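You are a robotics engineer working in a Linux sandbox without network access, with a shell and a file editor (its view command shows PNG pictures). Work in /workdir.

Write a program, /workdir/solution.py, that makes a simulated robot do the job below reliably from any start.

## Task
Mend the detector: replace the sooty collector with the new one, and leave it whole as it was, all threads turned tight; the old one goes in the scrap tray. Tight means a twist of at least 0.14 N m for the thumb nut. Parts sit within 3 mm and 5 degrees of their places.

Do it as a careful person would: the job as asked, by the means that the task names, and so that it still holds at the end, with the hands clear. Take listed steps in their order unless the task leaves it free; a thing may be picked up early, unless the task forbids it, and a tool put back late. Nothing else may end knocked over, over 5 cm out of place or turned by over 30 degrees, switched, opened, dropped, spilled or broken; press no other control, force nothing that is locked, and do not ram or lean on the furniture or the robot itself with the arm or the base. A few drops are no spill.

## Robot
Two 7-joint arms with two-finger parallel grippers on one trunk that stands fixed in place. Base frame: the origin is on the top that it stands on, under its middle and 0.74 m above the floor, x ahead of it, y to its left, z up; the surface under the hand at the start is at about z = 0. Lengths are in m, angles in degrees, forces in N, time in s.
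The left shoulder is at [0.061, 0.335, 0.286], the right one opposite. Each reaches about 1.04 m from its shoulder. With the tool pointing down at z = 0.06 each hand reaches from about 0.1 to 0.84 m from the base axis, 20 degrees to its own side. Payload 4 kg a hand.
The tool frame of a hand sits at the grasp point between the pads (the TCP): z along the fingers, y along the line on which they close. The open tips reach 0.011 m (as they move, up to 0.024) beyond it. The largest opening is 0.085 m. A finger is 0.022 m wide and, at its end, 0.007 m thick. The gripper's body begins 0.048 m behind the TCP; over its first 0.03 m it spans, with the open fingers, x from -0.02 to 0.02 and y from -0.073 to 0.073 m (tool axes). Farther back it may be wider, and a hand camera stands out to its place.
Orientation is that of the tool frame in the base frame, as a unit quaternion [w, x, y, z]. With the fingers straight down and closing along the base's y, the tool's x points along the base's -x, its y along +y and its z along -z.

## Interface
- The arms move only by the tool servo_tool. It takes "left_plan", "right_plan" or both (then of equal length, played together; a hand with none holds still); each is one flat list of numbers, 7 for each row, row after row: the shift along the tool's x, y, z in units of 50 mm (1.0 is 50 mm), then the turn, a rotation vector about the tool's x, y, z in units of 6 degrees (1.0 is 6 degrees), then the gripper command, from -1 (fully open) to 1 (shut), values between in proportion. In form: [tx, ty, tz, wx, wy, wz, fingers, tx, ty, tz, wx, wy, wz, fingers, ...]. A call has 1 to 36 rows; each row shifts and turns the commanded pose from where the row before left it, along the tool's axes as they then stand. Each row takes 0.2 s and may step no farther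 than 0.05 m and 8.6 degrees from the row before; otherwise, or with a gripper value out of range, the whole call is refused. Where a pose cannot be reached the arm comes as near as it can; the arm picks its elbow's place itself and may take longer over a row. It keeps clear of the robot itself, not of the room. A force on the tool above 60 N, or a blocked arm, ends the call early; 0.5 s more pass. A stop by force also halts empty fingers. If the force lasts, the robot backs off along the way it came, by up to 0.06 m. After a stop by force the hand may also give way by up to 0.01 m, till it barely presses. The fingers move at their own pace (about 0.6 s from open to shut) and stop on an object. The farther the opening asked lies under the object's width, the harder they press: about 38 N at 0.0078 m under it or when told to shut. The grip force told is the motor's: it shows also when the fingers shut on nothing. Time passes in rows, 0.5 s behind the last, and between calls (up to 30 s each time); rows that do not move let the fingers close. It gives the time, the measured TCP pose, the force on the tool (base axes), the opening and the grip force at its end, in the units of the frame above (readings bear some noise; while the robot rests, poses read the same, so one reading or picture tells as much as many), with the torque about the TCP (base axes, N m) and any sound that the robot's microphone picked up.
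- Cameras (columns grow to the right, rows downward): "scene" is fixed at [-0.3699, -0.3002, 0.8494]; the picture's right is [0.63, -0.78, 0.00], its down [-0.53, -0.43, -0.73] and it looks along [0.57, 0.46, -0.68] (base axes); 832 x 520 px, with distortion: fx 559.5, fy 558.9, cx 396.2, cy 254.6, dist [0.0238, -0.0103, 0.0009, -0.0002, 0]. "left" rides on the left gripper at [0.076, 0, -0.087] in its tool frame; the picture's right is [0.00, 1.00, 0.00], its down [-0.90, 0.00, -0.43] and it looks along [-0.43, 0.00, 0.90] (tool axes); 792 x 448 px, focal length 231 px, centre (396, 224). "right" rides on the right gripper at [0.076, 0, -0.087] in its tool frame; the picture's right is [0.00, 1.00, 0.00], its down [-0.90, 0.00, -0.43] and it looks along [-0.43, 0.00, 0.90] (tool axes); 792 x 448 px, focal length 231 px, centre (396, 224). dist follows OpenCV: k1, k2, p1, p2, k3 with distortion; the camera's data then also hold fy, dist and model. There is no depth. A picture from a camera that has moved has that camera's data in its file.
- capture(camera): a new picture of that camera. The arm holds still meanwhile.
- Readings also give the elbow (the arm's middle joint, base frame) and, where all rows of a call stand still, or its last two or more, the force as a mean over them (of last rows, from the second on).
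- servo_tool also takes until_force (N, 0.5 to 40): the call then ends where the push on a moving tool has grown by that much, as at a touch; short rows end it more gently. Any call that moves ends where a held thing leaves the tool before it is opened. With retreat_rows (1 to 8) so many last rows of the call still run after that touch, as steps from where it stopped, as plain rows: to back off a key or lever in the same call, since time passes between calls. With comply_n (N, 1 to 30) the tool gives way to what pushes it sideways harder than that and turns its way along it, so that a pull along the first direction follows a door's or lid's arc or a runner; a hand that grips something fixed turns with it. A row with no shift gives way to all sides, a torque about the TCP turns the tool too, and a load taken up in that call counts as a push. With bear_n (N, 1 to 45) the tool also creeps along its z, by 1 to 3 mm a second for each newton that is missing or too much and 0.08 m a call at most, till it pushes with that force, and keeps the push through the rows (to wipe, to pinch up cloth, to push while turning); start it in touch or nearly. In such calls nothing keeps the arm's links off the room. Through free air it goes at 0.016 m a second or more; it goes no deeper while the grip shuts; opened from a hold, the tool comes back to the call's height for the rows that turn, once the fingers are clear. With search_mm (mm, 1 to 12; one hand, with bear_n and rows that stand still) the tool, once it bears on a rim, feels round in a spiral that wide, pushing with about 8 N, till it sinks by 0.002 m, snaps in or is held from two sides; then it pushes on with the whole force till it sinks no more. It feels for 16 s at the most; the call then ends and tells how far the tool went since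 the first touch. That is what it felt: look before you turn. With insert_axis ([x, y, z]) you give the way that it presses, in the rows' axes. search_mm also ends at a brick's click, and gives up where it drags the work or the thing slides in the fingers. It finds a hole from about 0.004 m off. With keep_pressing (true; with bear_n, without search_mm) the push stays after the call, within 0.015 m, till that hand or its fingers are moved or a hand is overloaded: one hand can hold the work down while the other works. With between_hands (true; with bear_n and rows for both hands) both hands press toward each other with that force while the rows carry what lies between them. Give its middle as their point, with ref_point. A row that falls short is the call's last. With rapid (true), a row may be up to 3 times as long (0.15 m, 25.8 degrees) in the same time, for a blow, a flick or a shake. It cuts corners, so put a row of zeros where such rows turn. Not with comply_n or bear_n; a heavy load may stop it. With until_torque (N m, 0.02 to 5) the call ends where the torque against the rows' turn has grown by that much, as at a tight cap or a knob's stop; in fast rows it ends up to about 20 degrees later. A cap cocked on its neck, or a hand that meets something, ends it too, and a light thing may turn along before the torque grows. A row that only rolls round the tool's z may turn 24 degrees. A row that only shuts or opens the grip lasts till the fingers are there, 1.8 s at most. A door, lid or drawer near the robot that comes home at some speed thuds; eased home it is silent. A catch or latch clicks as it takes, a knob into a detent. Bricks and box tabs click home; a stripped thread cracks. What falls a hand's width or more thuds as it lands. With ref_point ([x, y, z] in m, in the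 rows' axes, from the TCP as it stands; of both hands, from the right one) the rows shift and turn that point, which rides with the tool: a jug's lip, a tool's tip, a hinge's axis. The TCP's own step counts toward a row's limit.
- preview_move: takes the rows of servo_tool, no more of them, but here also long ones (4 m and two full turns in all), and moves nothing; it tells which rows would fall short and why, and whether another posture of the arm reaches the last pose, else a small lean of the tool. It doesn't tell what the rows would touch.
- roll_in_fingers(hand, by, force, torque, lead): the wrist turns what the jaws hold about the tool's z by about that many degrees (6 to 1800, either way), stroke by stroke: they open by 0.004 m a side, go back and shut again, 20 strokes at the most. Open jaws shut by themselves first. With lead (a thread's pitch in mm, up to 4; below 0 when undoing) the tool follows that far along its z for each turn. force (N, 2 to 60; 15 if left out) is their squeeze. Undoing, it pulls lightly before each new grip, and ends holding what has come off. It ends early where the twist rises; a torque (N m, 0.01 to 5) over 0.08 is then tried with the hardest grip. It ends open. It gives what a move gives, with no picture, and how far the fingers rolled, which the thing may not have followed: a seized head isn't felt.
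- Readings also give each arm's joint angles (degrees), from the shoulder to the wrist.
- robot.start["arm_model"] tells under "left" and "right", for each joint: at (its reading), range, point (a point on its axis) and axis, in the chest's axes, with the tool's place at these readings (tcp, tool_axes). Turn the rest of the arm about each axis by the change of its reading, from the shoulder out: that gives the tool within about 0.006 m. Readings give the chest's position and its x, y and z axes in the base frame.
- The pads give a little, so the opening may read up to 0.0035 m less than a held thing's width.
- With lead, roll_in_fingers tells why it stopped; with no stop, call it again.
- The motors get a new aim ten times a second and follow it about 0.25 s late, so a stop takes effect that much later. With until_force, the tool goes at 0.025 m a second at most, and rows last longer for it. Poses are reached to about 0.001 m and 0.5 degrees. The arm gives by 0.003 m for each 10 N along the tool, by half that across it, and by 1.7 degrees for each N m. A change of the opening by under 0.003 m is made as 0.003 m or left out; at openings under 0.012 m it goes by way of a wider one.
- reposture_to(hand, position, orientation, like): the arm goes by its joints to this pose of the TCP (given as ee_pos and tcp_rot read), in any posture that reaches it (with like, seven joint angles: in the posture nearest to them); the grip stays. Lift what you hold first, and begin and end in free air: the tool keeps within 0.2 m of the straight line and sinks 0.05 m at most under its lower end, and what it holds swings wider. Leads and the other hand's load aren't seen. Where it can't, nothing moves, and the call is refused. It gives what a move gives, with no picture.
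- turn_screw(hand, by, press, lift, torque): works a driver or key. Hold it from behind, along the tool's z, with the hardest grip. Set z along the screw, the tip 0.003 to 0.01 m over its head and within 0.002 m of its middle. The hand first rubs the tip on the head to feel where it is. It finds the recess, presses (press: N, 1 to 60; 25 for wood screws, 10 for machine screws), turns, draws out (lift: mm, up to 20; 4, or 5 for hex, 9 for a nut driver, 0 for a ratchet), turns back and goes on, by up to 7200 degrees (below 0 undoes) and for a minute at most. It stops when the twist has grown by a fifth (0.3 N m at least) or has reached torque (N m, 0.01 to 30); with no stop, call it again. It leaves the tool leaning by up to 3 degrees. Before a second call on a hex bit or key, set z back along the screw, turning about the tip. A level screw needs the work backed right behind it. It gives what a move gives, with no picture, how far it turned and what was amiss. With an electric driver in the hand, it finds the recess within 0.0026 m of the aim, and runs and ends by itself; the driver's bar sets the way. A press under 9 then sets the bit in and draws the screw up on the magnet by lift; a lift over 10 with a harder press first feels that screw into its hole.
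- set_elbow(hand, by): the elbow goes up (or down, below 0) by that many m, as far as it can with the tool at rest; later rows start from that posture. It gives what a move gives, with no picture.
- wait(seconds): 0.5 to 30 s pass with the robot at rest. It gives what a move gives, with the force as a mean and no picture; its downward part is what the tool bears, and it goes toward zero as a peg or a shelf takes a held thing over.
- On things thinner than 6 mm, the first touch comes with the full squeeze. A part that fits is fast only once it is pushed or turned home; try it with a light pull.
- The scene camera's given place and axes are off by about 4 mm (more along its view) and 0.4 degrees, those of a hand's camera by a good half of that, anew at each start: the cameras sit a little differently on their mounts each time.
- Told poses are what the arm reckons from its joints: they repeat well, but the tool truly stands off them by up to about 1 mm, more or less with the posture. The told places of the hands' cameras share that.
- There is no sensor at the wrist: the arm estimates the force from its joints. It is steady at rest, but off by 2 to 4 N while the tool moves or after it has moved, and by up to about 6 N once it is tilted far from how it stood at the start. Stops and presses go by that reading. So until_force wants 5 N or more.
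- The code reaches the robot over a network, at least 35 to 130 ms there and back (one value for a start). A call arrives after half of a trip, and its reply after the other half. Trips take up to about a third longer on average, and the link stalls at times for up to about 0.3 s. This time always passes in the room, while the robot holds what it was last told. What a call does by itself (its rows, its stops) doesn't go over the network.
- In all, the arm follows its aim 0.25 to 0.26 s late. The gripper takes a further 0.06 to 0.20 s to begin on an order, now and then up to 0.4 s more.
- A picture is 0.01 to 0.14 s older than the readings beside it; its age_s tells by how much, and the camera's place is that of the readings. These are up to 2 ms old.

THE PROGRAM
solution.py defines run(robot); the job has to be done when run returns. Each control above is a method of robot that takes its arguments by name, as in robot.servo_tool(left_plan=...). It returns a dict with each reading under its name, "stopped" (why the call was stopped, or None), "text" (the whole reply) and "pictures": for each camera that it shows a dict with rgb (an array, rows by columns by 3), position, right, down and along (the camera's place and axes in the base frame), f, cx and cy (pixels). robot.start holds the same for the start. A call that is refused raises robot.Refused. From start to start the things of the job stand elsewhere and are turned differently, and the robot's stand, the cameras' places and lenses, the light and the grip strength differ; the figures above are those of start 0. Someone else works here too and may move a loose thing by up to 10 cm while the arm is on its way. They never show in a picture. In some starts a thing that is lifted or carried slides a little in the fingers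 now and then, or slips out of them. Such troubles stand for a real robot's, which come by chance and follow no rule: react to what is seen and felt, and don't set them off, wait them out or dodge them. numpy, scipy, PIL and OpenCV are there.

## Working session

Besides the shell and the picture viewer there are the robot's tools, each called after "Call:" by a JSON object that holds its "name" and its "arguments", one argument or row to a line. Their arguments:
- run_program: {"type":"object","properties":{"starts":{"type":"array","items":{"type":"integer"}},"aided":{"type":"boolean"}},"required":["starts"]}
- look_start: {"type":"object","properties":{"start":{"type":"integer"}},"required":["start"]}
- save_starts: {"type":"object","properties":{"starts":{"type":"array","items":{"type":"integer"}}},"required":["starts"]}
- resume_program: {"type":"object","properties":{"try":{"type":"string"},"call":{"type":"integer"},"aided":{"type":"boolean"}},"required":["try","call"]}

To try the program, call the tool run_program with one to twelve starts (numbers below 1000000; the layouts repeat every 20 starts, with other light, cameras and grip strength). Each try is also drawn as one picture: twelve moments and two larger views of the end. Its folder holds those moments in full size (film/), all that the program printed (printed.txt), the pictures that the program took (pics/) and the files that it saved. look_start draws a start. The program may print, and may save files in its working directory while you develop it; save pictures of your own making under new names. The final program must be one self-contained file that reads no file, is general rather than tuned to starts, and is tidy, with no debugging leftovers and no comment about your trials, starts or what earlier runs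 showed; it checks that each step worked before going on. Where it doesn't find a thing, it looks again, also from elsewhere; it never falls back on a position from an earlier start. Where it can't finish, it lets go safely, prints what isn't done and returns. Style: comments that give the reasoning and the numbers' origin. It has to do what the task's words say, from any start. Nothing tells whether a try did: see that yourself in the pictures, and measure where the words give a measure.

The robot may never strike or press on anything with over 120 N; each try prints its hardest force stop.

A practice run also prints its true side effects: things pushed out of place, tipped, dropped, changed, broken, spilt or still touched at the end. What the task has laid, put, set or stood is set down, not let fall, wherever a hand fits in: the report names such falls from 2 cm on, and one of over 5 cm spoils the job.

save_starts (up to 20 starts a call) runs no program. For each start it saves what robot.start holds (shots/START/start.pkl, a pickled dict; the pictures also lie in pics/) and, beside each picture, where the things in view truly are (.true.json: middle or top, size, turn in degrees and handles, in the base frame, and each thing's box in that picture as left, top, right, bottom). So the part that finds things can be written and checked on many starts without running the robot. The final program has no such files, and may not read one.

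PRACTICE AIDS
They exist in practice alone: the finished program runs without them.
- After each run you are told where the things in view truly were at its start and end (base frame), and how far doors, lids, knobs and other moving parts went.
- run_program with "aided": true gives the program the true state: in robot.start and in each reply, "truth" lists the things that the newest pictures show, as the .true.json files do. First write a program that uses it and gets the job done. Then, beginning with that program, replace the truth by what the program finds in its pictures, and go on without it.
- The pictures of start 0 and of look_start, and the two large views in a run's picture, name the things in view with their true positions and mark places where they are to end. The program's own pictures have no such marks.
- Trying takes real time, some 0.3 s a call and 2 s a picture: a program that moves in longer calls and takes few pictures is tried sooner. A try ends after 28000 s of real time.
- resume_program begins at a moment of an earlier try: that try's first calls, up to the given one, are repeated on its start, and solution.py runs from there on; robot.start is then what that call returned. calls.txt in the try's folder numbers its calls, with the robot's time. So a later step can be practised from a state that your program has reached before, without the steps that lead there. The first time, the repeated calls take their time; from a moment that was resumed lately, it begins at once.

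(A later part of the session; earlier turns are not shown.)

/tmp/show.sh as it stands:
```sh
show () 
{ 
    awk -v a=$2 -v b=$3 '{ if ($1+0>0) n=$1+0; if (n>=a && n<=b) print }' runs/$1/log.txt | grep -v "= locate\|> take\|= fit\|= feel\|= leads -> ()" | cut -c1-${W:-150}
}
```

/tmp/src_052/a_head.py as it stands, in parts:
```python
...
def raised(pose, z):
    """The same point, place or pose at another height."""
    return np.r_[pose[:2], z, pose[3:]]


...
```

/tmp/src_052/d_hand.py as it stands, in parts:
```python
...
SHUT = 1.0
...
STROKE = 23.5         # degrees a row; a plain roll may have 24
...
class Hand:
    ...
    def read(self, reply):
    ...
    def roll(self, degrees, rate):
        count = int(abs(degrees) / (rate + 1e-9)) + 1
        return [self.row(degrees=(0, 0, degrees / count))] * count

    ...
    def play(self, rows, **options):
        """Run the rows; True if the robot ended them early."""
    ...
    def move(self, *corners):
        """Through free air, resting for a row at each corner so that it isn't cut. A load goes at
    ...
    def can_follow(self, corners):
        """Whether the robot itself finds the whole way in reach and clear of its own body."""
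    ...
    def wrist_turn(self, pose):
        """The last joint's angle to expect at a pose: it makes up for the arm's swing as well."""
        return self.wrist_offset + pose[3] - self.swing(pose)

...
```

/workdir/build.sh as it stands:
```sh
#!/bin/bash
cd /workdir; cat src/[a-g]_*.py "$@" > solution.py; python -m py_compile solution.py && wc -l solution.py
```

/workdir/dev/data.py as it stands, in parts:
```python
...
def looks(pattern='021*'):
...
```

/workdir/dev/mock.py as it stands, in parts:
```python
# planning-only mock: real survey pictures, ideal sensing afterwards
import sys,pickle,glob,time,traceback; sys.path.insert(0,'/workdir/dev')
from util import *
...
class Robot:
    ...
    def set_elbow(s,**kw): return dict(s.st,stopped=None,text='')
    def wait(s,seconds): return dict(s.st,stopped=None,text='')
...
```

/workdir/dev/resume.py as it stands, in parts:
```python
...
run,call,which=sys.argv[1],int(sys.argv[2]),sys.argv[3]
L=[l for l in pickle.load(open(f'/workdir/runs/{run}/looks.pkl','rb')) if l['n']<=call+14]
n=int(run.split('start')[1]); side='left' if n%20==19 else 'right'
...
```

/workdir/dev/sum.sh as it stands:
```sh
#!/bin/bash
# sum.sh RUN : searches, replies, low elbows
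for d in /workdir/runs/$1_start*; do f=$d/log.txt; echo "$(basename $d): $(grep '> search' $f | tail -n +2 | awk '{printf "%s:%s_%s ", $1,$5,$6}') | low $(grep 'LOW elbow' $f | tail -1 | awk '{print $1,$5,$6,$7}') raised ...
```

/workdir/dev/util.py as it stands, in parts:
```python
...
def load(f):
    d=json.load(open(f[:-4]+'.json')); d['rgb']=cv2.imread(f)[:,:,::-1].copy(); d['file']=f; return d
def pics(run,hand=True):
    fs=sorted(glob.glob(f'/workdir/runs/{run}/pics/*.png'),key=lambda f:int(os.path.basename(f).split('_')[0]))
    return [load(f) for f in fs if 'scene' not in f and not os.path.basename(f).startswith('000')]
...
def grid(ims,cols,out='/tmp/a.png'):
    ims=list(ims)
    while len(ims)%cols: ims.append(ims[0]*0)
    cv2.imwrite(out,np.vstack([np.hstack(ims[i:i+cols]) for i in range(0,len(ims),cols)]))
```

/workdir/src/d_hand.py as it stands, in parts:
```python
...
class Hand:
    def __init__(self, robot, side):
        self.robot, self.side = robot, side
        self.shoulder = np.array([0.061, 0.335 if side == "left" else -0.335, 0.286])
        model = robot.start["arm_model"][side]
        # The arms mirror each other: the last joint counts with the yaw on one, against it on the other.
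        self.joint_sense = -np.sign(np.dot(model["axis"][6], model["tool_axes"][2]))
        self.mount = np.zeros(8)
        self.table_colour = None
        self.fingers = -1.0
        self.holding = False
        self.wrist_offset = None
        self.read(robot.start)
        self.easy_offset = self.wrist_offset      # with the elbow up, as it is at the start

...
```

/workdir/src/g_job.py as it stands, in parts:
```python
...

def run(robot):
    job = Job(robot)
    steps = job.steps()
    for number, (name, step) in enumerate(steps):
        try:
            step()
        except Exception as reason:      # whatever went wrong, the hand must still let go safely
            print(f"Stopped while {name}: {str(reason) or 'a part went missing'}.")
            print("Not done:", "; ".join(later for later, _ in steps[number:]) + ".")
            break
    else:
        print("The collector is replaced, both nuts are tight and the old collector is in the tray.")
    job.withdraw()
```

Call:
{"name": "run_program", "arguments": {
  "starts": [310,316,307,400,401,402,403,404,406,410,416,419],
  "aided": true
}}

```text
start 310: the program ran to its end; ended at 1617 s after 1131 calls; force stops 0; side effects: none; picture: runs/052_start310/film.png
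truly, at the start (base frame, m): new collector middle [0.045, -0.105, 0.022], turned 128.0 degrees; detector chimney middle [0.138, 0.185, 0.083], turned -90.0 degrees; clamp plate middle [0.138, 0.185, 0.085], turned -90.0 degrees; thumb nut middle [0.138, 0.235, 0.097], turned -90.0 degrees; thumb nut middle [0.138, 0.135, 0.097], turned -90.0 degrees; scrap tray top [0.181, -0.021, 0.004], turned -95.0 degrees; leaflet middle [0.42, 0.073, 0.133], turned -87.0 degrees; scrap tray middle [0.181, -0.021, 0.013], turned -95.0 degrees
truly, at the end (base frame, m): detector chimney middle [0.138, 0.185, 0.083], turned -89.0 degrees; clamp plate middle [0.139, 0.186, 0.085], turned -90.0 degrees; thumb nut middle [0.138, 0.235, 0.097], turned -98.0 degrees; thumb nut middle [0.138, 0.135, 0.097], turned 15.0 degrees; sooty collector middle [0.179, -0.022, 0.026], turned -59.0 degrees; scrap tray top [0.181, -0.021, 0.004], turned -95.0 degrees; scrap tray middle [0.181, -0.021, 0.013], turned -95.0 degrees; leaflet middle [0.42, 0.073, 0.133], turned -87.0 degrees
The collector is replaced, both nuts are tight and the old collector is in the tray.

start 316: the program ran to its end; ended at 1202 s after 744 calls; force stops 0; side effects: none; picture: runs/052_start316/film.png
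truly, at the start (base frame, m): new collector middle [0.158, -0.009, 0.022], turned 64.0 degrees; detector chimney middle [0.138, 0.185, 0.083], turned -90.0 degrees; clamp plate middle [0.138, 0.185, 0.085], turned -90.0 degrees; thumb nut middle [0.138, 0.135, 0.097], turned -90.0 degrees; scrap tray top [0.118, -0.115, 0.004], turned -90.0 degrees; leaflet middle [0.359, 0.214, 0.133], turned -101.0 degrees; scrap tray middle [0.118, -0.115, 0.013], turned -90.0 degrees
truly, at the end (base frame, m): detector chimney middle [0.138, 0.186, 0.083], turned -89.0 degrees; clamp plate middle [0.139, 0.186, 0.085], turned 90.0 degrees; thumb nut middle [0.138, 0.235, 0.097], turned -73.0 degrees; thumb nut middle [0.138, 0.135, 0.097], turned -48.0 degrees; sooty collector middle [0.117, -0.089, 0.026], turned -143.0 degrees; scrap tray top [0.118, -0.115, 0.004], turned -90.0 degrees; scrap tray middle [0.118, -0.115, 0.013], turned -90.0 degrees; leaflet middle [0.359, 0.214, 0.133], turned -101.0 degrees
The collector is replaced, both nuts are tight and the old collector is in the tray.

start 307: the program ran to its end; ended at 1017 s after 701 calls; force stops 0; side effects: none; picture: runs/052_start307/film.png
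truly, at the start (base frame, m): new collector middle [0.017, 0.235, 0.022], turned -124.0 degrees; detector chimney middle [0.138, 0.135, 0.083], turned -90.0 degrees; clamp plate middle [0.138, 0.135, 0.085], turned -90.0 degrees; thumb nut middle [0.138, 0.185, 0.097], turned -90.0 degrees; thumb nut middle [0.138, 0.085, 0.097], turned -90.0 degrees; leaflet middle [0.372, 0.019, 0.133], turned -84.0 degrees; scrap tray middle [0.118, -0.165, 0.013], turned -90.0 degrees
truly, at the end (base frame, m): detector chimney middle [0.138, 0.135, 0.083], turned -90.0 degrees; clamp plate middle [0.139, 0.134, 0.085], turned 90.0 degrees; thumb nut middle [0.03, 0.152, 0.007], turned -46.0 degrees; thumb nut middle [0.138, 0.085, 0.097], turned -142.0 degrees; sooty collector middle [0.118, -0.136, 0.026], turned -29.0 degrees; scrap tray top [0.118, -0.165, 0.004], turned -90.0 degrees; leaflet middle [0.372, 0.019, 0.133], turned -84.0 degrees; scrap tray middle [0.118, -0.165, 0.013], turned -90.0 degrees
Stopped while screwing on the second nut: there is no room to turn a thumb nut.
Not done: screwing on the second nut; tightening the first nut; checking the scrap tray.

start 400: the program ran to its end; ended at 1180 s after 650 calls; force stops 0; side effects: none; picture: runs/052_start400/film.png
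truly, at the start (base frame, m): new collector middle [0.115, 0.047, 0.022], turned -99.0 degrees; detector chimney middle [0.138, 0.135, 0.083], turned -90.0 degrees; clamp plate middle [0.138, 0.135, 0.085], turned -90.0 degrees; thumb nut middle [0.138, 0.185, 0.097], turned -90.0 degrees; thumb nut middle [0.138, 0.085, 0.097], turned -90.0 degrees; scrap tray top [0.118, -0.165, 0.004], turned -90.0 degrees; leaflet middle [0.392, 0.1, 0.133], turned -102.0 degrees; scrap tray middle [0.118, -0.165, 0.013], turned -90.0 degrees
truly, at the end (base frame, m): detector chimney middle [0.138, 0.136, 0.083], turned -89.0 degrees; clamp plate middle [0.139, 0.136, 0.085], turned -90.0 degrees; thumb nut middle [0.138, 0.185, 0.097], turned -1.0 degrees; thumb nut middle [0.138, 0.085, 0.097], turned -67.0 degrees; sooty collector middle [0.119, -0.138, 0.026], turned -30.0 degrees; scrap tray top [0.118, -0.165, 0.004], turned -90.0 degrees; scrap tray middle [0.118, -0.165, 0.013], turned -90.0 degrees; leaflet middle [0.392, 0.1, 0.133], turned -102.0 degrees
The collector is replaced, both nuts are tight and the old collector is in the tray.

start 401: the program ran to its end; ended at 1313 s after 825 calls; force stops 0; side effects: none; picture: runs/052_start401/film.png
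truly, at the start (base frame, m): detector chimney middle [0.038, 0.135, 0.083], turned -90.0 degrees; clamp plate middle [0.038, 0.135, 0.085], turned -90.0 degrees; thumb nut middle [0.038, 0.185, 0.097], turned -90.0 degrees; thumb nut middle [0.038, 0.085, 0.097], turned -90.0 degrees; scrap tray top [0.018, -0.165, 0.004], turned -90.0 degrees; leaflet middle [0.309, 0.256, 0.133], turned -93.0 degrees
truly, at the end (base frame, m): detector chimney middle [0.038, 0.136, 0.083], turned -90.0 degrees; clamp plate middle [0.039, 0.136, 0.085], turned -90.0 degrees; thumb nut middle [0.038, 0.185, 0.097], turned 132.0 degrees; thumb nut middle [0.038, 0.085, 0.097], turned -123.0 degrees; sooty collector middle [0.017, -0.137, 0.026], turned -30.0 degrees; scrap tray top [0.018, -0.165, 0.004], turned -90.0 degrees; scrap tray middle [0.018, -0.165, 0.013], turned -90.0 degrees
The collector is replaced, both nuts are tight and the old collector is in the tray.

start 402: the program ran to its end; ended at 1068 s after 566 calls; force stops 0; side effects: none; picture: runs/052_start402/film.png
truly, at the start (base frame, m): new collector middle [0.182, -0.018, 0.022], turned 170.0 degrees; detector chimney middle [0.138, 0.135, 0.083], turned -90.0 degrees; clamp plate middle [0.138, 0.135, 0.085], turned -90.0 degrees; thumb nut middle [0.138, 0.185, 0.097], turned -90.0 degrees; thumb nut middle [0.138, 0.085, 0.097], turned -90.0 degrees; scrap tray top [0.118, -0.165, 0.004], turned -90.0 degrees; leaflet middle [0.337, 0.163, 0.133], turned -86.0 degrees
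truly, at the end (base frame, m): new collector middle [0.138, 0.135, 0.07], turned 170.0 degrees; detector chimney middle [0.138, 0.136, 0.083], turned -86.0 degrees; clamp plate middle [0.139, 0.136, 0.085], turned -90.0 degrees; thumb nut middle [0.138, 0.185, 0.097], turned -72.0 degrees; thumb nut middle [0.138, 0.085, 0.097], turned -34.0 degrees; sooty collector middle [0.117, -0.137, 0.026], turned -87.0 degrees; scrap tray top [0.118, -0.165, 0.004], turned -90.0 degrees; scrap tray middle [0.118, -0.165, 0.013], turned -90.0 degrees; leaflet middle [0.337, 0.163, 0.133], turned -86.0 degrees
The collector is replaced, both nuts are tight and the old collector is in the tray.

start 403: the program ran to its end; ended at 1020 s after 571 calls; force stops 0; side effects: none; picture: runs/052_start403/film.png
truly, at the start (base frame, m): new collector middle [0.258, -0.018, 0.022], turned 24.0 degrees; detector chimney middle [0.138, 0.135, 0.083], turned -90.0 degrees; clamp plate middle [0.138, 0.135, 0.085], turned -90.0 degrees; thumb nut middle [0.138, 0.185, 0.097], turned -90.0 degrees; thumb nut middle [0.138, 0.085, 0.097], turned -90.0 degrees; leaflet middle [0.377, 0.252, 0.133], turned -93.0 degrees; scrap tray middle [0.118, -0.165, 0.013], turned -90.0 degrees
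truly, at the end (base frame, m): new collector middle [0.138, 0.136, 0.07], turned 23.0 degrees; detector chimney middle [0.138, 0.136, 0.083], turned -90.0 degrees; clamp plate middle [0.139, 0.136, 0.085], turned -90.0 degrees; thumb nut middle [0.138, 0.185, 0.097], turned -32.0 degrees; thumb nut middle [0.138, 0.085, 0.097], turned -59.0 degrees; sooty collector middle [0.118, -0.137, 0.026], turned -30.0 degrees; scrap tray top [0.118, -0.165, 0.004], turned -90.0 degrees; scrap tray middle [0.118, -0.165, 0.013], turned -90.0 degrees
The collector is replaced, both nuts are tight and the old collector is in the tray.

start 404: the program ran to its end; ended at 1101 s after 597 calls; force stops 0; side effects: none; picture: runs/052_start404/film.png
truly, at the start (base frame, m): new collector middle [0.281, 0.146, 0.022], turned -114.0 degrees; detector chimney middle [0.138, 0.135, 0.083], turned -90.0 degrees; clamp plate middle [0.138, 0.135, 0.085], turned -90.0 degrees; thumb nut middle [0.138, 0.185, 0.097], turned -90.0 degrees; thumb nut middle [0.138, 0.085, 0.097], turned -90.0 degrees; scrap tray top [0.184, -0.045, 0.004], turned 11.0 degrees; leaflet middle [0.441, 0.111, 0.133], turned -96.0 degrees; scrap tray middle [0.184, -0.045, 0.013], turned 11.0 degrees
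truly, at the end (base frame, m): new collector middle [0.139, 0.135, 0.07], turned -117.0 degrees; detector chimney middle [0.139, 0.136, 0.083], turned -94.0 degrees; clamp plate middle [0.139, 0.136, 0.085], turned -90.0 degrees; thumb nut middle [0.138, 0.185, 0.097], turned -69.0 degrees; thumb nut middle [0.138, 0.085, 0.097], turned -69.0 degrees; sooty collector middle [0.183, -0.044, 0.026], turned -90.0 degrees; scrap tray top [0.184, -0.045, 0.004], turned 11.0 degrees; scrap tray middle [0.184, -0.045, 0.013], turned 11.0 degrees; leaflet middle [0.441, 0.111, 0.133], turned -96.0 degrees
The collector is replaced, both nuts are tight and the old collector is in the tray.

start 406: the program ran to its end; ended at 1085 s after 606 calls; force stops 0; side effects: none; picture: runs/052_start406/film.png
truly, at the start (base frame, m): detector chimney middle [0.138, 0.135, 0.083], turned -90.0 degrees; clamp plate middle [0.138, 0.135, 0.085], turned -90.0 degrees; thumb nut middle [0.138, 0.185, 0.097], turned -90.0 degrees; thumb nut middle [0.138, 0.085, 0.097], turned -90.0 degrees; scrap tray top [0.118, -0.165, 0.004], turned -90.0 degrees; leaflet middle [0.304, 0.086, 0.133], turned -86.0 degrees
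truly, at the end (base frame, m): detector chimney middle [0.138, 0.136, 0.083], turned -90.0 degrees; clamp plate middle [0.138, 0.136, 0.085], turned -91.0 degrees; thumb nut middle [0.138, 0.185, 0.097], turned -95.0 degrees; thumb nut middle [0.138, 0.085, 0.097], turned -17.0 degrees; sooty collector middle [0.118, -0.137, 0.026], turned -105.0 degrees; scrap tray top [0.118, -0.165, 0.004], turned -90.0 degrees; scrap tray middle [0.118, -0.165, 0.013], turned -90.0 degrees; leaflet middle [0.304, 0.086, 0.133], turned -86.0 degrees
The collector is replaced, both nuts are tight and the old collector is in the tray.

start 410: the program ran to its end; ended at 1356 s after 940 calls; force stops 0; side effects: none; picture: runs/052_start410/film.png
truly, at the start (base frame, m): new collector middle [0.045, -0.105, 0.022], turned 128.0 degrees; detector chimney middle [0.138, 0.185, 0.083], turned -90.0 degrees; clamp plate middle [0.138, 0.185, 0.085], turned -90.0 degrees; thumb nut middle [0.138, 0.235, 0.097], turned -90.0 degrees; thumb nut middle [0.138, 0.135, 0.097], turned -90.0 degrees; scrap tray top [0.181, -0.021, 0.004], turned -95.0 degrees; leaflet middle [0.42, 0.073, 0.133], turned -87.0 degrees; scrap tray middle [0.181, -0.021, 0.013], turned -95.0 degrees
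truly, at the end (base frame, m): detector chimney middle [0.138, 0.186, 0.083], turned -90.0 degrees; clamp plate middle [0.138, 0.185, 0.085], turned -91.0 degrees; thumb nut middle [0.138, 0.235, 0.097], turned -32.0 degrees; thumb nut middle [0.138, 0.135, 0.097], turned 12.0 degrees; sooty collector middle [0.18, -0.021, 0.026], turned -90.0 degrees; scrap tray top [0.181, -0.021, 0.004], turned -95.0 degrees; scrap tray middle [0.181, -0.021, 0.013], turned -95.0 degrees; leaflet middle [0.42, 0.073, 0.133], turned -87.0 degrees
The collector is replaced, both nuts are tight and the old collector is in the tray.

start 416: the program ran to its end; ended at 1198 s after 680 calls; force stops 0; side effects: none; picture: runs/052_start416/film.png
truly, at the start (base frame, m): new collector middle [0.158, -0.009, 0.022], turned 64.0 degrees; detector chimney middle [0.138, 0.185, 0.083], turned -90.0 degrees; clamp plate middle [0.138, 0.185, 0.085], turned -90.0 degrees; thumb nut middle [0.138, 0.235, 0.097], turned -90.0 degrees; thumb nut middle [0.138, 0.135, 0.097], turned -90.0 degrees; scrap tray top [0.118, -0.115, 0.004], turned -90.0 degrees; leaflet middle [0.359, 0.214, 0.133], turned -101.0 degrees
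truly, at the end (base frame, m): detector chimney middle [0.138, 0.186, 0.083], turned -101.0 degrees; clamp plate middle [0.139, 0.186, 0.085], turned -90.0 degrees; thumb nut middle [-0.061, 0.12, 0.007], turned -106.0 degrees; thumb nut middle [0.138, 0.135, 0.097], turned -62.0 degrees; sooty collector middle [0.119, -0.089, 0.026], turned 0.0 degrees; scrap tray top [0.118, -0.115, 0.004], turned -90.0 degrees; scrap tray middle [0.118, -0.115, 0.013], turned -90.0 degrees; leaflet middle [0.359, 0.214, 0.133], turned -101.0 degrees
Stopped while screwing on the second nut: the second thumb nut lies where the hand can't get at it.
Not done: screwing on the second nut; tightening the first nut; checking the scrap tray.

start 419: the program ran to its end; ended at 1022 s after 452 calls; force stops 0; side effects: none; picture: runs/052_start419/film.png
truly, at the start (base frame, m): new collector middle [0.148, 0.03, 0.022], turned 59.0 degrees; detector chimney middle [0.062, -0.135, 0.083], turned 90.0 degrees; clamp plate middle [0.062, -0.135, 0.085], turned 90.0 degrees; thumb nut middle [0.062, -0.185, 0.097], turned 90.0 degrees; thumb nut middle [0.062, -0.085, 0.097], turned 90.0 degrees; scrap tray top [0.082, 0.165, 0.004], turned 90.0 degrees
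truly, at the end (base frame, m): insulator ring middle [0.062, -0.135, 0.049], turned 92.0 degrees; new collector middle [0.214, -0.031, 0.016], turned 116.0 degrees; insulator ring middle [0.142, -0.184, 0.007], turned 151.0 degrees; detector chimney middle [0.222, -0.201, 0.033], turned 90.0 degrees; clamp plate middle [0.222, -0.025, 0.005], turned 91.0 degrees; thumb nut middle [0.174, -0.12, 0.007], turned 155.0 degrees; thumb nut middle [0.141, -0.057, 0.007], turned 175.0 degrees; sooty collector middle [0.079, 0.137, 0.026], turned 32.0 degrees; scrap tray top [0.082, 0.165, 0.004], turned 90.0 degrees; scrap tray middle [0.082, 0.165, 0.013], turned 90.0 degrees
Stopped while fitting the new collector: could not find the new collector.
Not done: fitting the new collector; fitting the insulator ring; fitting the chimney; fitting the clamp plate; screwing on the first nut; screwing on the second nut; tightening the first nut; checking the scrap tray.
```

```bash
cd /workdir; dev/sum.sh 052 | cut -c1-220; . /tmp/show.sh; n=$(grep "STEP screwing on the second" runs/052_start307/log.txt | awk '{print $1}'); W=200 show 052_start307 $n 2000 | head -24; grep preview runs/052_start307/log.txt | tail -100 | cut -c30-160 | sed 's/[0-9]\+\.[0-9]*//g' | sort | uniq -c | sort -rn | head
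```

```text
052_start307:  | low 558 (0.347 -0.025 0.326) raised 2 | fitFalse 3 | sweeps 188 188 188 188 
311    reply ['right hand out of reach, approached as far as the arm can: row 1']
052_start310:  | low 941 (0.302 0.015 0.277) raised 0 | fitFalse 1 | sweeps 188 23 188 70 188 
052_start316: 298:sooty_collector 411:clamp_plate  | low 99 (0.224 0.019 0.455) raised 0 | fitFalse 0 | sweeps 188 94 188 94 188 
297    reply ['stopped in row 8 (right hand): the held thing left the tool; the commanded pose is now the measured one']
410    reply ['stopped in row 6 (right hand): the held thing left the tool; the commanded pose is now the measured one']
052_start400: 170:second_thumb  | low 507 (0.283 0.010 0.393) raised 4 | fitFalse 0 | sweeps 188 188 188 188 188 
169    reply ['heard: thud', 'stopped in row 16 (right hand): the held thing left the tool; the commanded pose is now the measured one']
052_start401:  | low  raised 0 | fitFalse 0 | sweeps 94 94 94 94 94 
052_start402:  | low 170 (0.279 -0.004 0.436) raised 0 | fitFalse 0 | sweeps 188 188 188 188 188 
052_start403:  | low 341 (0.334 -0.025 0.382) raised 0 | fitFalse 0 | sweeps 188 188 188 188 188 
052_start404: 252:new_collector  | low 169 (0.330 -0.027 0.398) raised 0 | fitFalse 0 | sweeps 188 188 188 188 188 
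251    reply ['heard: thud', 'stopped in row 10 (right hand): the held thing left the tool; the commanded pose is now the measured one']
052_start406:  | low 110 (0.347 -0.048 0.409) raised 0 | fitFalse 1 | sweeps 188 188 188 141 188 
052_start410:  | low 132 (0.324 -0.014 0.375) raised 0 | fitFalse 1 | sweeps 188 47 188 47 188 
052_start416: 555:second_thumb 610:second_thumb  | low 99 (0.294 -0.014 0.436) raised 1 | fitFalse 0 | sweeps 188 70 188 
112    reply ["right hand out of reach, approached as far as the arm can: row 3 (row 3: the arm would meet the robot's body; short by 0.0 m and 14.0 d
052_start419: 314:new_collector  | low  raised 0 | fitFalse 0 | sweeps 94 188 
313    reply ['heard: thud', 'stopped in row 14 (left hand): the held thing left the tool; the commanded pose is now the measured one']
551 t=969   < tighten -> True 
551 t=969 STEP screwing on the second nut
          T new c[0.138, 0.135, 0.07]y125.0t0 detec[0.138, 0.135, 0.083]y-90.0t0 clamp[0.139, 0.134, 0.085]y90.0t1 thumb[0.222, 0.264, 0.007]y-35.0t0 thumb[0.138, 0.085, 0.097]y-142.0t0 scrap[0.118, -
551 t=969 > carry second thumb nut f
554 t=974        LOW elbow (0.343 -0.025 0.352)
554 t=974     = approach -> O(0.7 [0.2224 0.2648 0.0265 -75.2 0.0] t0 g40) 
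556 t=976     = sight -> True second thumb nut [0.2219 0.2641 -0.0000 -0.2 0.0] 
          T thumb[0.222, 0.264, 0.007]y-35.0t0 thumb[0.138, 0.085, 0.097]y-142.0t0 
558 t=980        LOW elbow (0.347 -0.025 0.326)
560 t=981     = reach_for -> (O(0.7 [0.2219 0.2641 0.0265 -75.2 0.0] t0 g40) True) second thumb nut [0.2218 0.2639 -0.0001 -0.2 0.0] 
562 t=983     = grip -> None 21.500 [-0.0009 0.0000 0.0270] 0.370 0.000 True 
563 t=985   > sweep [0.1382 0.1852]
564 t=985        preview right hand would fall short: row 3, 4 (row 3: joint 6, 7 at its end (1 is at the shoulder) ; short by 0.06 m and 0.0 degrees; another posture of the arm reaches the last pose)
565 t=985        preview right hand would fall short: row 4, 5, 6, 7 (row 4: joint 7 at its end (1 is at the should er); short by 0.071 m and 0.0 degrees; another posture of the arm reaches the last p
566 t=985        preview right hand would fall short: row 3, 4, 5, 6, 7, 8, 9, 10, 11, 12, 13 (row 3: joint 6, 7 at  its end (1 is at the shoulder); short by 0.06 m and 0.0 degrees; another posture of
567 t=985        preview right hand would fall short: row 2, 3, 4, 5, 6, 7 (row 2: joint 7 at its end (1 is at the  shoulder); short by 0.01 m and 0.0 degrees; another posture of the arm reaches the l
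568 t=985        preview right hand would fall short: row 3, 4, 5, 6, 7, 8, 9, 10, 11, 12, 13 (row 3: joint 6, 7 at  its end (1 is at the shoulder); short by 0.06 m and 0.0 degrees; another posture of
569 t=985        preview right hand would fall short: row 2, 3, 4, 5, 6, 7 (row 2: joint 7 at its end (1 is at the  shoulder); short by 0.004 m and 0.0 degrees; another posture of the arm reaches the 
570 t=985        preview right hand would fall short: row 3, 4, 5, 6, 7, 8, 9, 10, 11, 12, 13 (row 3: joint 6, 7 at  its end (1 is at the shoulder); short by 0.06 m and 0.0 degrees; another posture of
571 t=985        preview right hand would fall short: row 5, 6, 7 (row 5: joint 7 at its end (1 is at the shoulder) ; short by 0.016 m and 0.0 degrees; another posture of the arm reaches the last pose
572 t=985        preview right hand would fall short: row 3, 4, 5, 6, 7, 11, 12, 13 (row 3: joint 6, 7 at its end ( 1 is at the shoulder); short by 0.06 m and 0.0 degrees; another posture of the arm r
573 t=985        preview right hand would fall short: row 7 (row 7: joint 6, 7 at its end (1 is at the shoulder); s hort by 0.071 m and 0.0 degrees; another posture of the arm reaches the last pose)
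574 t=985        preview right hand would fall short: row 3, 4, 5, 6, 13 (row 3: joint 6, 7 at its end (1 is at the  shoulder); short by 0.06 m and 0.0 degrees; another posture of the arm reaches the 
575 t=985        preview right hand would fall short: row 7 (row 7: joint 6, 7 at its end (1 is at the shoulder); s hort by 0.037 m and 0.0 degrees; another posture of the arm reaches the last pose)
    100 t hand would fall short: row 3 (row 3: joint 7 at its end (1 is at the shoulder); shor t by  m and  degrees; another postur
```

```bash
cd /workdir; python - <<'EOF'
import pickle,numpy as np
m=pickle.load(open('/workdir/shots/7/start.pkl','rb'))['arm_model']['right']
print(np.round(m['range']).tolist())
open('/tmp/x.py','w').write(f'''
def run(robot):
    robot.start.setdefault('arm_model',{{'right':{{'axis':{np.array(m['axis']).tolist()},'tool_axes':{np.array(m['tool_axes']).tolist()}}}}})
    hand=Hand(robot,'right'); hand.fingers=SHUT
    def show(t):
        r=robot.wait(seconds=0.5); hand.read(r); print(t,hand.pose.round(3).tolist(),r['right_elbow'],r['right_joint angles'],round(hand.wrist_offset))
    def scan(x,y):
        pose=np.array([x,y,0.1165,hand.pose[3],0]); mid=pose[3]-hand.wrist_turn(pose); out=''
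        for d in range(-150,151,30):
            p=np.r_[pose[:3],mid+d,0]; out+='Y' if hand.can_follow([raised(hand.pose,0.25),raised(p,0.25),p]) else '.'
        print('scan',round(mid),out)
    show('start'); scan(0.138,0.185)
    print(robot.set_elbow(hand='right',by=0.3)['text'][-200:].replace(chr(10),' | ')); show('raised'); scan(0.138,0.185)
    hand.move(raised(hand.pose,0.2)); show('up')
    hand.move(np.array([0.138,0.185,0.2,hand.pose[3],0])); show('over')
    robot.set_elbow(hand='right',by=0.3); show('raised'); scan(0.138,0.185)
    mid=hand.pose[3]-hand.wrist_turn(hand.pose)
    hand.move(np.r_[hand.pose[:3],mid+94,0]); show('+94')
    for i in range(4):
        hand.play(hand.roll(188,STROKE)); show('a'); hand.play(hand.roll(-188,STROKE)); show('b')
''')
EOF
./build.sh /tmp/x.py
```

```text
[[-175.0, 175.0], [-126.0, 126.0], [-175.0, 175.0], [2.0, 145.0], [-175.0, 175.0], [-117.0, 117.0], [-175.0, 175.0]]
1953 solution.py
```

Call:
{"name": "resume_program", "arguments": {
  "try": "052_start307",
  "call": 563
}}

```text
start 307: the program ran to its end; ended at 1041 s after 60 calls; force stops 0; side effects: fid nut0 is still touched; picture: runs/053_start307/film.png
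truly, at the start (base frame, m): new collector middle [0.017, 0.235, 0.022], turned -124.0 degrees; detector chimney middle [0.138, 0.135, 0.083], turned -90.0 degrees; clamp plate middle [0.138, 0.135, 0.085], turned -90.0 degrees; thumb nut middle [0.138, 0.185, 0.097], turned -90.0 degrees; thumb nut middle [0.138, 0.085, 0.097], turned -90.0 degrees; leaflet middle [0.372, 0.019, 0.133], turned -84.0 degrees; scrap tray middle [0.118, -0.165, 0.013], turned -90.0 degrees
truly, at the end (base frame, m): detector chimney middle [0.138, 0.135, 0.083], turned -90.0 degrees; clamp plate middle [0.139, 0.134, 0.085], turned 90.0 degrees; thumb nut middle [0.139, 0.185, 0.181], turned -110.0 degrees; thumb nut middle [0.138, 0.085, 0.097], turned -142.0 degrees; sooty collector middle [0.118, -0.136, 0.026], turned -29.0 degrees; scrap tray top [0.118, -0.165, 0.004], turned -90.0 degrees; leaflet middle [0.372, 0.019, 0.133], turned -84.0 degrees; scrap tray middle [0.118, -0.165, 0.013], turned -90.0 degrees
start [0.221, 0.264, 0.043, -74.886, 0.021] [0.345, -0.024, 0.332] [48.6, 84.5, -90.3, 64.3, -95.0, -92.6, 172.0] 322
scan -240 ...........
ight_elbow: [0.3299, -0.027, 0.399] | right hand out of reach, approached as far as the arm can: row 1 | chest position: [0.0, -0.0, 0.2857] | chest axes: [[1.0, 0.0, 0.0], [0.0, 1.0, 0.0], [0.0, 0.0, 1.0]]
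raised [0.221, 0.264, 0.043, -74.886, -0.048] [0.3299, -0.027, 0.399] [49.7, 75.3, -71.7, 64.4, -111.6, -80.6, 175.3] 325
scan -244 ...........
up [0.22, 0.263, 0.2, -75.299, 0.189] [0.3101, 0.0011, 0.3579] [55.0, 80.8, -117.4, 54.6, -80.9, -117.4, 175.2] 326
over [0.14, 0.186, 0.201, -74.795, -0.161] [0.3351, -0.0469, 0.4308] [47.7, 70.6, -100.3, 78.2, -107.4, -103.6, 155.5] 312
raised [0.14, 0.186, 0.201, -74.795, -0.161] [0.2559, -0.0979, 0.577] [51.5, 46.9, -59.3, 78.3, -139.9, -77.1, 173.9] 330
scan -248 YYYYYYYYYYY
+94 [0.139, 0.186, 0.201, -154.819, -0.311] [0.2161, -0.104, 0.605] [56.8, 41.3, -44.9, 78.6, -151.0, -71.8, 101.9] 338
a [0.14, 0.186, 0.201, -342.638, 0.148] [0.12, -0.1009, 0.6339] [76.6, 34.3, -7.7, 79.1, -175.3, -67.1, -67.4] 357
b [0.139, 0.186, 0.201, -155.042, -0.249] [0.322, -0.069, 0.488] [46.7, 62.2, -87.2, 78.0, -118.0, -93.1, 80.2] 317
a [0.14, 0.186, 0.201, -342.508, 0.131] [0.223, -0.1031, 0.6] [55.9, 42.3, -47.5, 78.4, -148.8, -72.9, -87.5] 336
b [0.14, 0.186, 0.201, -154.706, -0.112] [0.3209, -0.07, 0.4891] [46.7, 62.0, -87.0, 78.1, -118.1, -93.0, 80.6] 317
a [0.139, 0.186, 0.201, -342.621, 0.471] [0.2198, -0.1041, 0.6032] [56.3, 41.8, -46.1, 78.5, -150.1, -72.4, -86.6] 337
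b [0.14, 0.186, 0.201, -155.042, -0.249] [0.3211, -0.0699, 0.49] [46.6, 61.9, -86.7, 78.1, -118.5, -92.8, 80.4] 317
a [0.14, 0.186, 0.201, -342.621, 0.357] [0.218, -0.104, 0.6029] [56.5, 41.6, -45.7, 78.5, -150.3, -72.2, -86.4] 338
b [0.14, 0.186, 0.2, -154.594, -0.299] [0.3191, -0.0709, 0.493] [46.8, 61.4, -85.7, 77.9, -119.2, -92.3, 81.2] 317
```

```bash
cd /workdir; . /tmp/show.sh; W=150 show 052_start307 240 345 | grep "approach\|ELBOW\|LOW\|reply\|STEP\|fit_on ->\|set_down" | head -30; echo; n=$(grep "STEP screwing on the second" runs/052_start416/log.txt | awk '{print $1}'); W=170 show 052_start416 $n 2000 | grep -v "preview\|leads" | head -60; grep "set_down" runs/052_start416/log.txt | head -2
```

```text
243 t=472   = set_down [0.1192 -0.1348 0.0450 -120.0 -12.2] -> None [0.1190 -0.1333 0.0947 -119.9 -12.2] 
245 t=476   = approach -> O(0.8 [0.1328 -0.1272 0.1650 -150.0 -15.0] t0 g0) 
247 t=477 STEP fitting the new collector
259 t=489     = approach -> O(7.9 [0.0239 0.2288 0.0402 -45.0 42.0] t0 g33) 
263 t=497          ELBOW raised (0.390 -0.113 0.431) (0.322 -0.103 0.524) (0.024 0.229 0.090)
265 t=499       = approach -> O(0.8 [0.0623 0.2061 0.0940 -30.0 15.0] t0 g0) 
269 t=507       = approach -> O(1.4 [0.0128 0.2225 0.1359 60.0 -15.0] t0 g0) 
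286 t=522     = approach -> O(7.9 [0.0239 0.2290 0.0402 -45.0 42.0] t0 g33) 
295 t=532   < fit_on -> False 
303 t=547     = approach -> O(1.9 [0.2464 0.3076 0.0411 -150.0 42.0] t0 g33) cpu3
306 t=552     = set_down [0.2464 0.3076 0.0411 -150.0 42.0] -> None [0.2458 0.3085 0.1030 -149.8 41.9] 
311 t=559        ELBOW raised (0.273 0.001 0.436) (0.213 0.009 0.482) (0.254 0.314 0.104)
311    reply ['right hand out of reach, approached as far as the arm can: row 1']
312 t=560     = approach -> O(0.0 [0.2537 0.3136 0.0390 -104.8 0.0] t0 g33) 
323 t=578     = approach -> O(3.0 [0.1385 0.1358 0.0992 -120.0 -0.2] t0 g33) 
330 t=585   < fit_on -> True 
332 t=587 STEP fitting the insulator ring
335 t=594     = approach -> O(0.0 [0.1895 0.3286 0.0260 -150.1 0.0] t0 g47) 

543 t=927   < tighten -> True 
543 t=927 STEP screwing on the second nut
          T new c[0.138, 0.186, 0.07]y64.0t0 detec[0.138, 0.186, 0.083]y-101.0t0 clamp[0.139, 0.186, 0.085]y-90.0t1 thumb[-0.003, 0.2, 0.007]y-94.0t0 thumb[0.138, 0.135, 
543 t=927 > carry second thumb nut f
546 t=937     = approach -> O(0.0 [-0.0021 0.1998 0.0265 -180.0 0.0] t0 g40) 
548 t=938     = sight -> True second thumb nut [-0.0030 0.1999 -0.0000 -180.0 0.0] 
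          T thumb[-0.003, 0.2, 0.007]y-94.0t0 thumb[0.138, 0.135, 0.097]y-62.0t0 
552 t=944     = reach_for -> (O(0.0 [-0.0030 0.1999 0.0265 -180.0 0.0] t0 g40) True) second thumb nut [-0.0029 0.2000 -0.0003 -180.0 0.0] 
555 t=948     ! grip Lost 
555 t=948   ! take Lost 
555 t=948   > search second thumb nut
557 t=951     = approach -> O(0.0 [-0.0279 0.2000 0.2200 -180.0 0.0] t0 g0) 
559 t=952     > confirm second thumb nut [-0.0540 0.1228 0.0040 289.0 40.0]
561 t=966       = approach -> O(5.2 [-0.0072 0.1185 0.0725 0.0 15.0] t0 g0) 
565 t=970          ELBOW raised (0.333 -0.047 0.435) (0.274 -0.063 0.531) (-0.007 0.118 0.073)
573 t=980       = approach -> O(6.6 [-0.0183 0.1185 0.1093 -180.0 -30.0] t0 g0) 
575 t=982       = sight -> True second thumb nut [-0.0516 0.1195 0.0075 170.0 60.0] 
          T thumb[-0.06, 0.121, 0.007]y-95.0t0 thumb[0.138, 0.135, 0.097]y-62.0t0 
575 t=982     < confirm -> (True (V V)) 
576 t=984     = approach -> None 
579 t=992     = approach -> O(15.6 [-0.0346 0.1194 0.0311 -175.0 -12.0] t60 g39 ROUGH) 
582 t=993     = sight -> True second thumb nut [-0.0604 0.1216 -0.0000 170.0 0.0] 
          T thumb[-0.06, 0.121, 0.007]y-95.0t0 thumb[0.138, 0.135, 0.097]y-62.0t0 
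582 t=993     > confirm second thumb nut [-0.0604 0.1216 -0.0000 170.0 0.0]
584 t=1002       = approach -> O(7.3 [-0.0093 0.1216 0.0940 0.0 15.0] t0 g0) 
595 t=1016       = approach -> O(8.7 [-0.0150 0.1216 0.1285 -180.0 -30.0] t0 g0) 
597 t=1017       = sight -> True second thumb nut [-0.0514 0.1199 0.0075 173.0 60.0] 
          T thumb[-0.06, 0.121, 0.007]y-95.0t0 thumb[0.138, 0.135, 0.097]y-62.0t0 
597 t=1017     < confirm -> (True (V V)) 
598 t=1019     = approach -> None 
602 t=1028     = approach -> O(14.1 [-0.0343 0.1178 0.0311 -187.0 -12.0] t60 g30 ROUGH) 
607 t=1033     = reach_for -> (O(14.1 [-0.0343 0.1178 0.0311 -187.0 -12.0] t60 g30 ROUGH) False) second thumb nut [-0.0514 0.1199 0.0075 173.0 60.0] cpu14
610 t=1037     ! grip Lost 
610 t=1037   ! take Lost 
610 t=1037   > search second thumb nut
612 t=1045     = approach -> O(0.0 [-0.0264 0.1199 0.2200 0.0 0.0] t0 g0) 
616 t=1053     = approach -> O(0.0 [0.2217 -0.0125 0.2200 -30.0 0.0] t0 g0) 
620 t=1063     = approach -> O(0.0 [0.2217 0.1475 0.2200 -30.0 0.0] t0 g0) 
624 t=1073     = approach -> O(0.0 [0.2217 -0.1725 0.2200 -30.0 0.0] t0 g0) 
628 t=1084     = approach -> O(0.0 [0.1017 0.1075 0.2200 -30.0 0.0] t0 g0) 
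632 t=1096     = approach -> O(0.0 [0.1017 -0.1325 0.2200 -30.0 0.0] t0 g0) 
636 t=1110     = approach -> O(0.8 [0.2589 0.1600 0.2060 -180.0 15.0] t0 g0) 
640 t=1119     = approach -> O(0.0 [0.3150 -0.1600 0.2200 -180.0 0.0] t0 g0) 
644 t=1129     = approach -> O(0.8 [0.2395 0.3098 0.2060 -120.0 15.0] t0 g0) 
648 t=1139     = approach -> O(0.0 [0.2800 -0.3550 0.2200 -270.0 0.0] t0 g0) 
650 t=1140     > confirm second thumb nut [-0.0657 0.1179 0.0070 26.2 56.9]
663 t=1162       = approach -> O(7.5 [0.0031 0.1205 0.0602 0.0 30.0] t0 g0) 
674 t=1176       = approach -> O(8.1 [-0.0252 0.1205 0.1111 -180.0 -30.0] t0 g0) 
676 t=1177       = sight -> True second thumb nut [-0.0465 0.1200 0.0110 176.0 90.0] 
          T thumb[-0.061, 0.12, 0.007]y-106.0t0 thumb[0.138, 0.135, 0.097]y-62.0t0 
676 t=1177     < confirm -> (True (V V)) 
677 t=1180     = approach -> None 
677 t=1180     = approach -> None 
677 t=1180     ! reach_for Cornered found no clear way to the second thumb nut
677 t=1180   ! take Cornered found no clear way to the second thumb nut
678 t=1185   = approach -> None 
678 t=1185   = approach -> None 
678 t=1185   = approach -> None 
678 t=1185   = approach -> None 
678 t=1185   = approach -> None 
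101 t=218     = set_down [0.0460 0.1520 0.0265 0.0 0.0] -> None [0.0459 0.1524 0.0772 0.0 -0.1] 
274 t=462     = set_down [-0.0020 0.2000 0.0265 -180.0 0.0] -> None [-0.0022 0.2005 0.0768 -180.0 0.1] 
```

```bash
cd /workdir; . /tmp/show.sh; W=230 show 052_start419 305 460 | grep -v "preview\|approach" | head -50
```

```text
308 t=542     = reach_for -> (O(0.0 [0.1485 0.0304 0.0390 0.0 0.0] t0 g33) True) new collector [0.1484 0.0305 0.0001 0.0 0.0] cpu5
310 t=544     = grip -> None 16.000 [-0.0006 0.0000 0.0382] 0.344 0.000 True 
311 t=546   > fit_on [0.0620 -0.1348 0.0480] list49
313    reply ['heard: thud', 'stopped in row 14 (left hand): the held thing left the tool; the commanded pose is now the measured one']
313 t=551   ! fit_on Lost 
314 t=552   > search new collector
318 t=556     = leads -> ((0.364 [0.0640 -0.1278 0.0920 0.0 180.0]) (0.375 [0.1977 -0.0317 0.0145 11.0 98.5]) (0.405 [0.1856 -0.0223 0.0192 2.2 68.4]) (0.327 [0.1931 -0.0807 0.0084 0.3 65.1])) cpu12
322 t=573     = leads -> ((0.373 [0.2349 -0.0210 0.0166 -171.0 56.0]) (0.291 [0.1229 0.2349 0.0061 229.0 50.0]) (0.283 [0.0618 -0.0551 0.0062 -2.2 50.9]) (0.274 [0.1235 0.1110 0.0042 -131.0 32.0])) cpu9
326 t=586     = leads -> ((0.411 [0.2290 -0.0235 0.0056 174.0 44.0]) (0.322 [0.2276 -0.0185 0.0149 151.0 38.0]) (0.257 [0.2349 0.0382 0.0061 163.0 50.0]) (0.258 [0.0364 0.2342 0.0061 346.0 50.0])) cpu9
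330 t=600     = leads -> ((0.449 [0.1942 -0.0333 0.0248 3.3 113.4]) (0.356 [0.0774 -0.1430 0.0929 146.6 149.1]) (0.376 [0.2300 -0.0297 0.0166 -149.0 56.0]) (0.301 [0.0901 0.1050 0.0428 114.0 140.0])) cpu9
330 t=600     > confirm new collector [0.1942 -0.0333 0.0248 3.3 113.4]
338 t=621       = sight -> False new collector [0.1942 -0.0333 0.0248 3.3 113.4] 
          T new c[0.214, -0.031, 0.016]y116.0t113 cpu7
338 t=621     < confirm -> (False (V V)) 
338 t=621     = leads -> list8 cpu14
342 t=648     = leads -> ((0.371 [0.1270 0.2308 0.0061 206.0 50.0]) (0.279 [0.0403 0.2280 0.0101 337.0 50.0]) (0.268 [0.0357 0.1143 0.0101 343.0 50.0]) (0.265 [0.0785 0.2321 0.0049 -40.0 38.0])) cpu7
346 t=660     = leads -> ((0.405 [0.0697 -0.1416 0.0979 134.2 158.4]) (0.455 [0.1916 -0.0384 0.0346 11.9 113.0]) (0.244 [0.1927 -0.0410 0.0388 57.0 140.0]) (0.504 [0.1943 -0.0331 0.0248 5.3 113.4])) cpu8
350 t=674     = leads -> ((0.511 [0.1754 -0.1197 0.0067 63.4 56.7]) (0.384 [0.2508 0.0358 0.0066 177.0 56.0]) (0.311 [0.2525 -0.0120 0.0156 166.0 44.0]) (0.423 [0.2016 -0.0802 0.0417 -123.3 124.8])) 
350 t=674     > confirm new collector [0.1754 -0.1197 0.0067 63.4 56.7]
358 t=689       = sight -> False new collector [0.1754 -0.1197 0.0067 63.4 56.7] 
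          T new c[0.214, -0.031, 0.016]y116.0t113 cpu4
358 t=689     < confirm -> (False (V V)) 
358 t=689     = leads -> list8 cpu12
358 t=689     > confirm new collector [0.2016 -0.0802 0.0417 -123.3 124.8]
366 t=716       = sight -> False new collector [0.2016 -0.0802 0.0417 -123.3 124.8] 
          T new c[0.214, -0.031, 0.016]y116.0t113 cpu5
366 t=716     < confirm -> (False (V V)) 
366 t=716     = leads -> list8 cpu13
370 t=739     = leads -> ((0.378 [0.2530 -0.0849 0.0071 176.9 59.1]) (0.364 [0.2509 0.0301 0.0091 -166.0 68.0]) (0.394 [0.2575 0.0121 0.0177 180.0 62.0]) (0.326 [0.2551 -0.0219 0.0084 -177.3 65.1])) 
374 t=748     = leads -> ((0.352 [0.1289 0.1034 0.0145 94.0 98.5]) (0.279 [0.1481 0.1362 0.0414 170.8 147.3]) (0.223 [0.3006 0.4070 0.0301 103.0 122.0]) (0.137 [0.1534 0.1557 0.0388 174.0 140.0])) 
378 t=758     = leads -> ((-0.054 [0.2870 -0.4299 0.0359 -85.7 133.0]) (-0.001 [0.2865 -0.4475 0.0145 83.0 98.5]) (-0.074 [0.2931 -0.4006 0.0405 112.8 144.7]) (-0.077 [0.2952 -0.3977 0.0388 240.0 140.0])) cpu3
378 t=758     > confirm new collector [0.2290 -0.0235 0.0056 174.0 44.0]
386 t=773       = sight -> False new collector [0.2290 -0.0235 0.0056 174.0 44.0] 
          T new c[0.214, -0.031, 0.016]y116.0t113 cpu6
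386 t=773     < confirm -> (False (V V)) 
386 t=773     = leads -> list8 cpu14
386 t=773     > confirm new collector [0.0697 -0.1416 0.0979 134.2 158.4]
394 t=806       = sight -> False new collector [0.0697 -0.1416 0.0979 134.2 158.4] 
          T new c[0.214, -0.031, 0.016]y116.0t113 cpu4
394 t=806     < confirm -> (False (V V)) 
394 t=806     = leads -> list8 cpu14
394 t=806     > confirm new collector [0.1983 -0.0277 0.0145 3.0 98.5]
402 t=836       = sight -> False new collector [0.1983 -0.0277 0.0145 3.0 98.5] 
          T new c[0.214, -0.031, 0.016]y116.0t113 cpu6
402 t=836     < confirm -> (False (V V)) 
402 t=836     = leads -> list8 cpu14
402 t=836     > confirm new collector [0.2575 0.0121 0.0177 180.0 62.0]
410 t=868       = sight -> False new collector [0.2575 0.0121 0.0177 180.0 62.0] 
          T new c[0.214, -0.031, 0.016]y116.0t113 cpu7
410 t=868     < confirm -> (False (V V)) 
```

```bash
cd /workdir; cat > /tmp/pp.py <<'EOF'
import sys,pickle; sys.path.insert(0,'/workdir/dev')
from util import *
ims=[]
for a in sys.argv[1:]:
    run,n=a.split(':'); L=pickle.load(open(f'/workdir/runs/{run}/looks.pkl','rb')); P=pics(run)
    i=min(range(len(L)),key=lambda i:abs(L[i]['n']-int(n))); im=P[i]['rgb'][:,:,::-1].copy()
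    cv2.putText(im,f"{a} {L[i]['pose'].round(2).tolist()}",(3,440),0,0.5,(0,255,255),1); ims.append(im)
grid(ims,2)
EOF
python /tmp/pp.py 052_start416:559 052_start416:614 052_start419:334 052_start419:338
```

```text
(no output)
```

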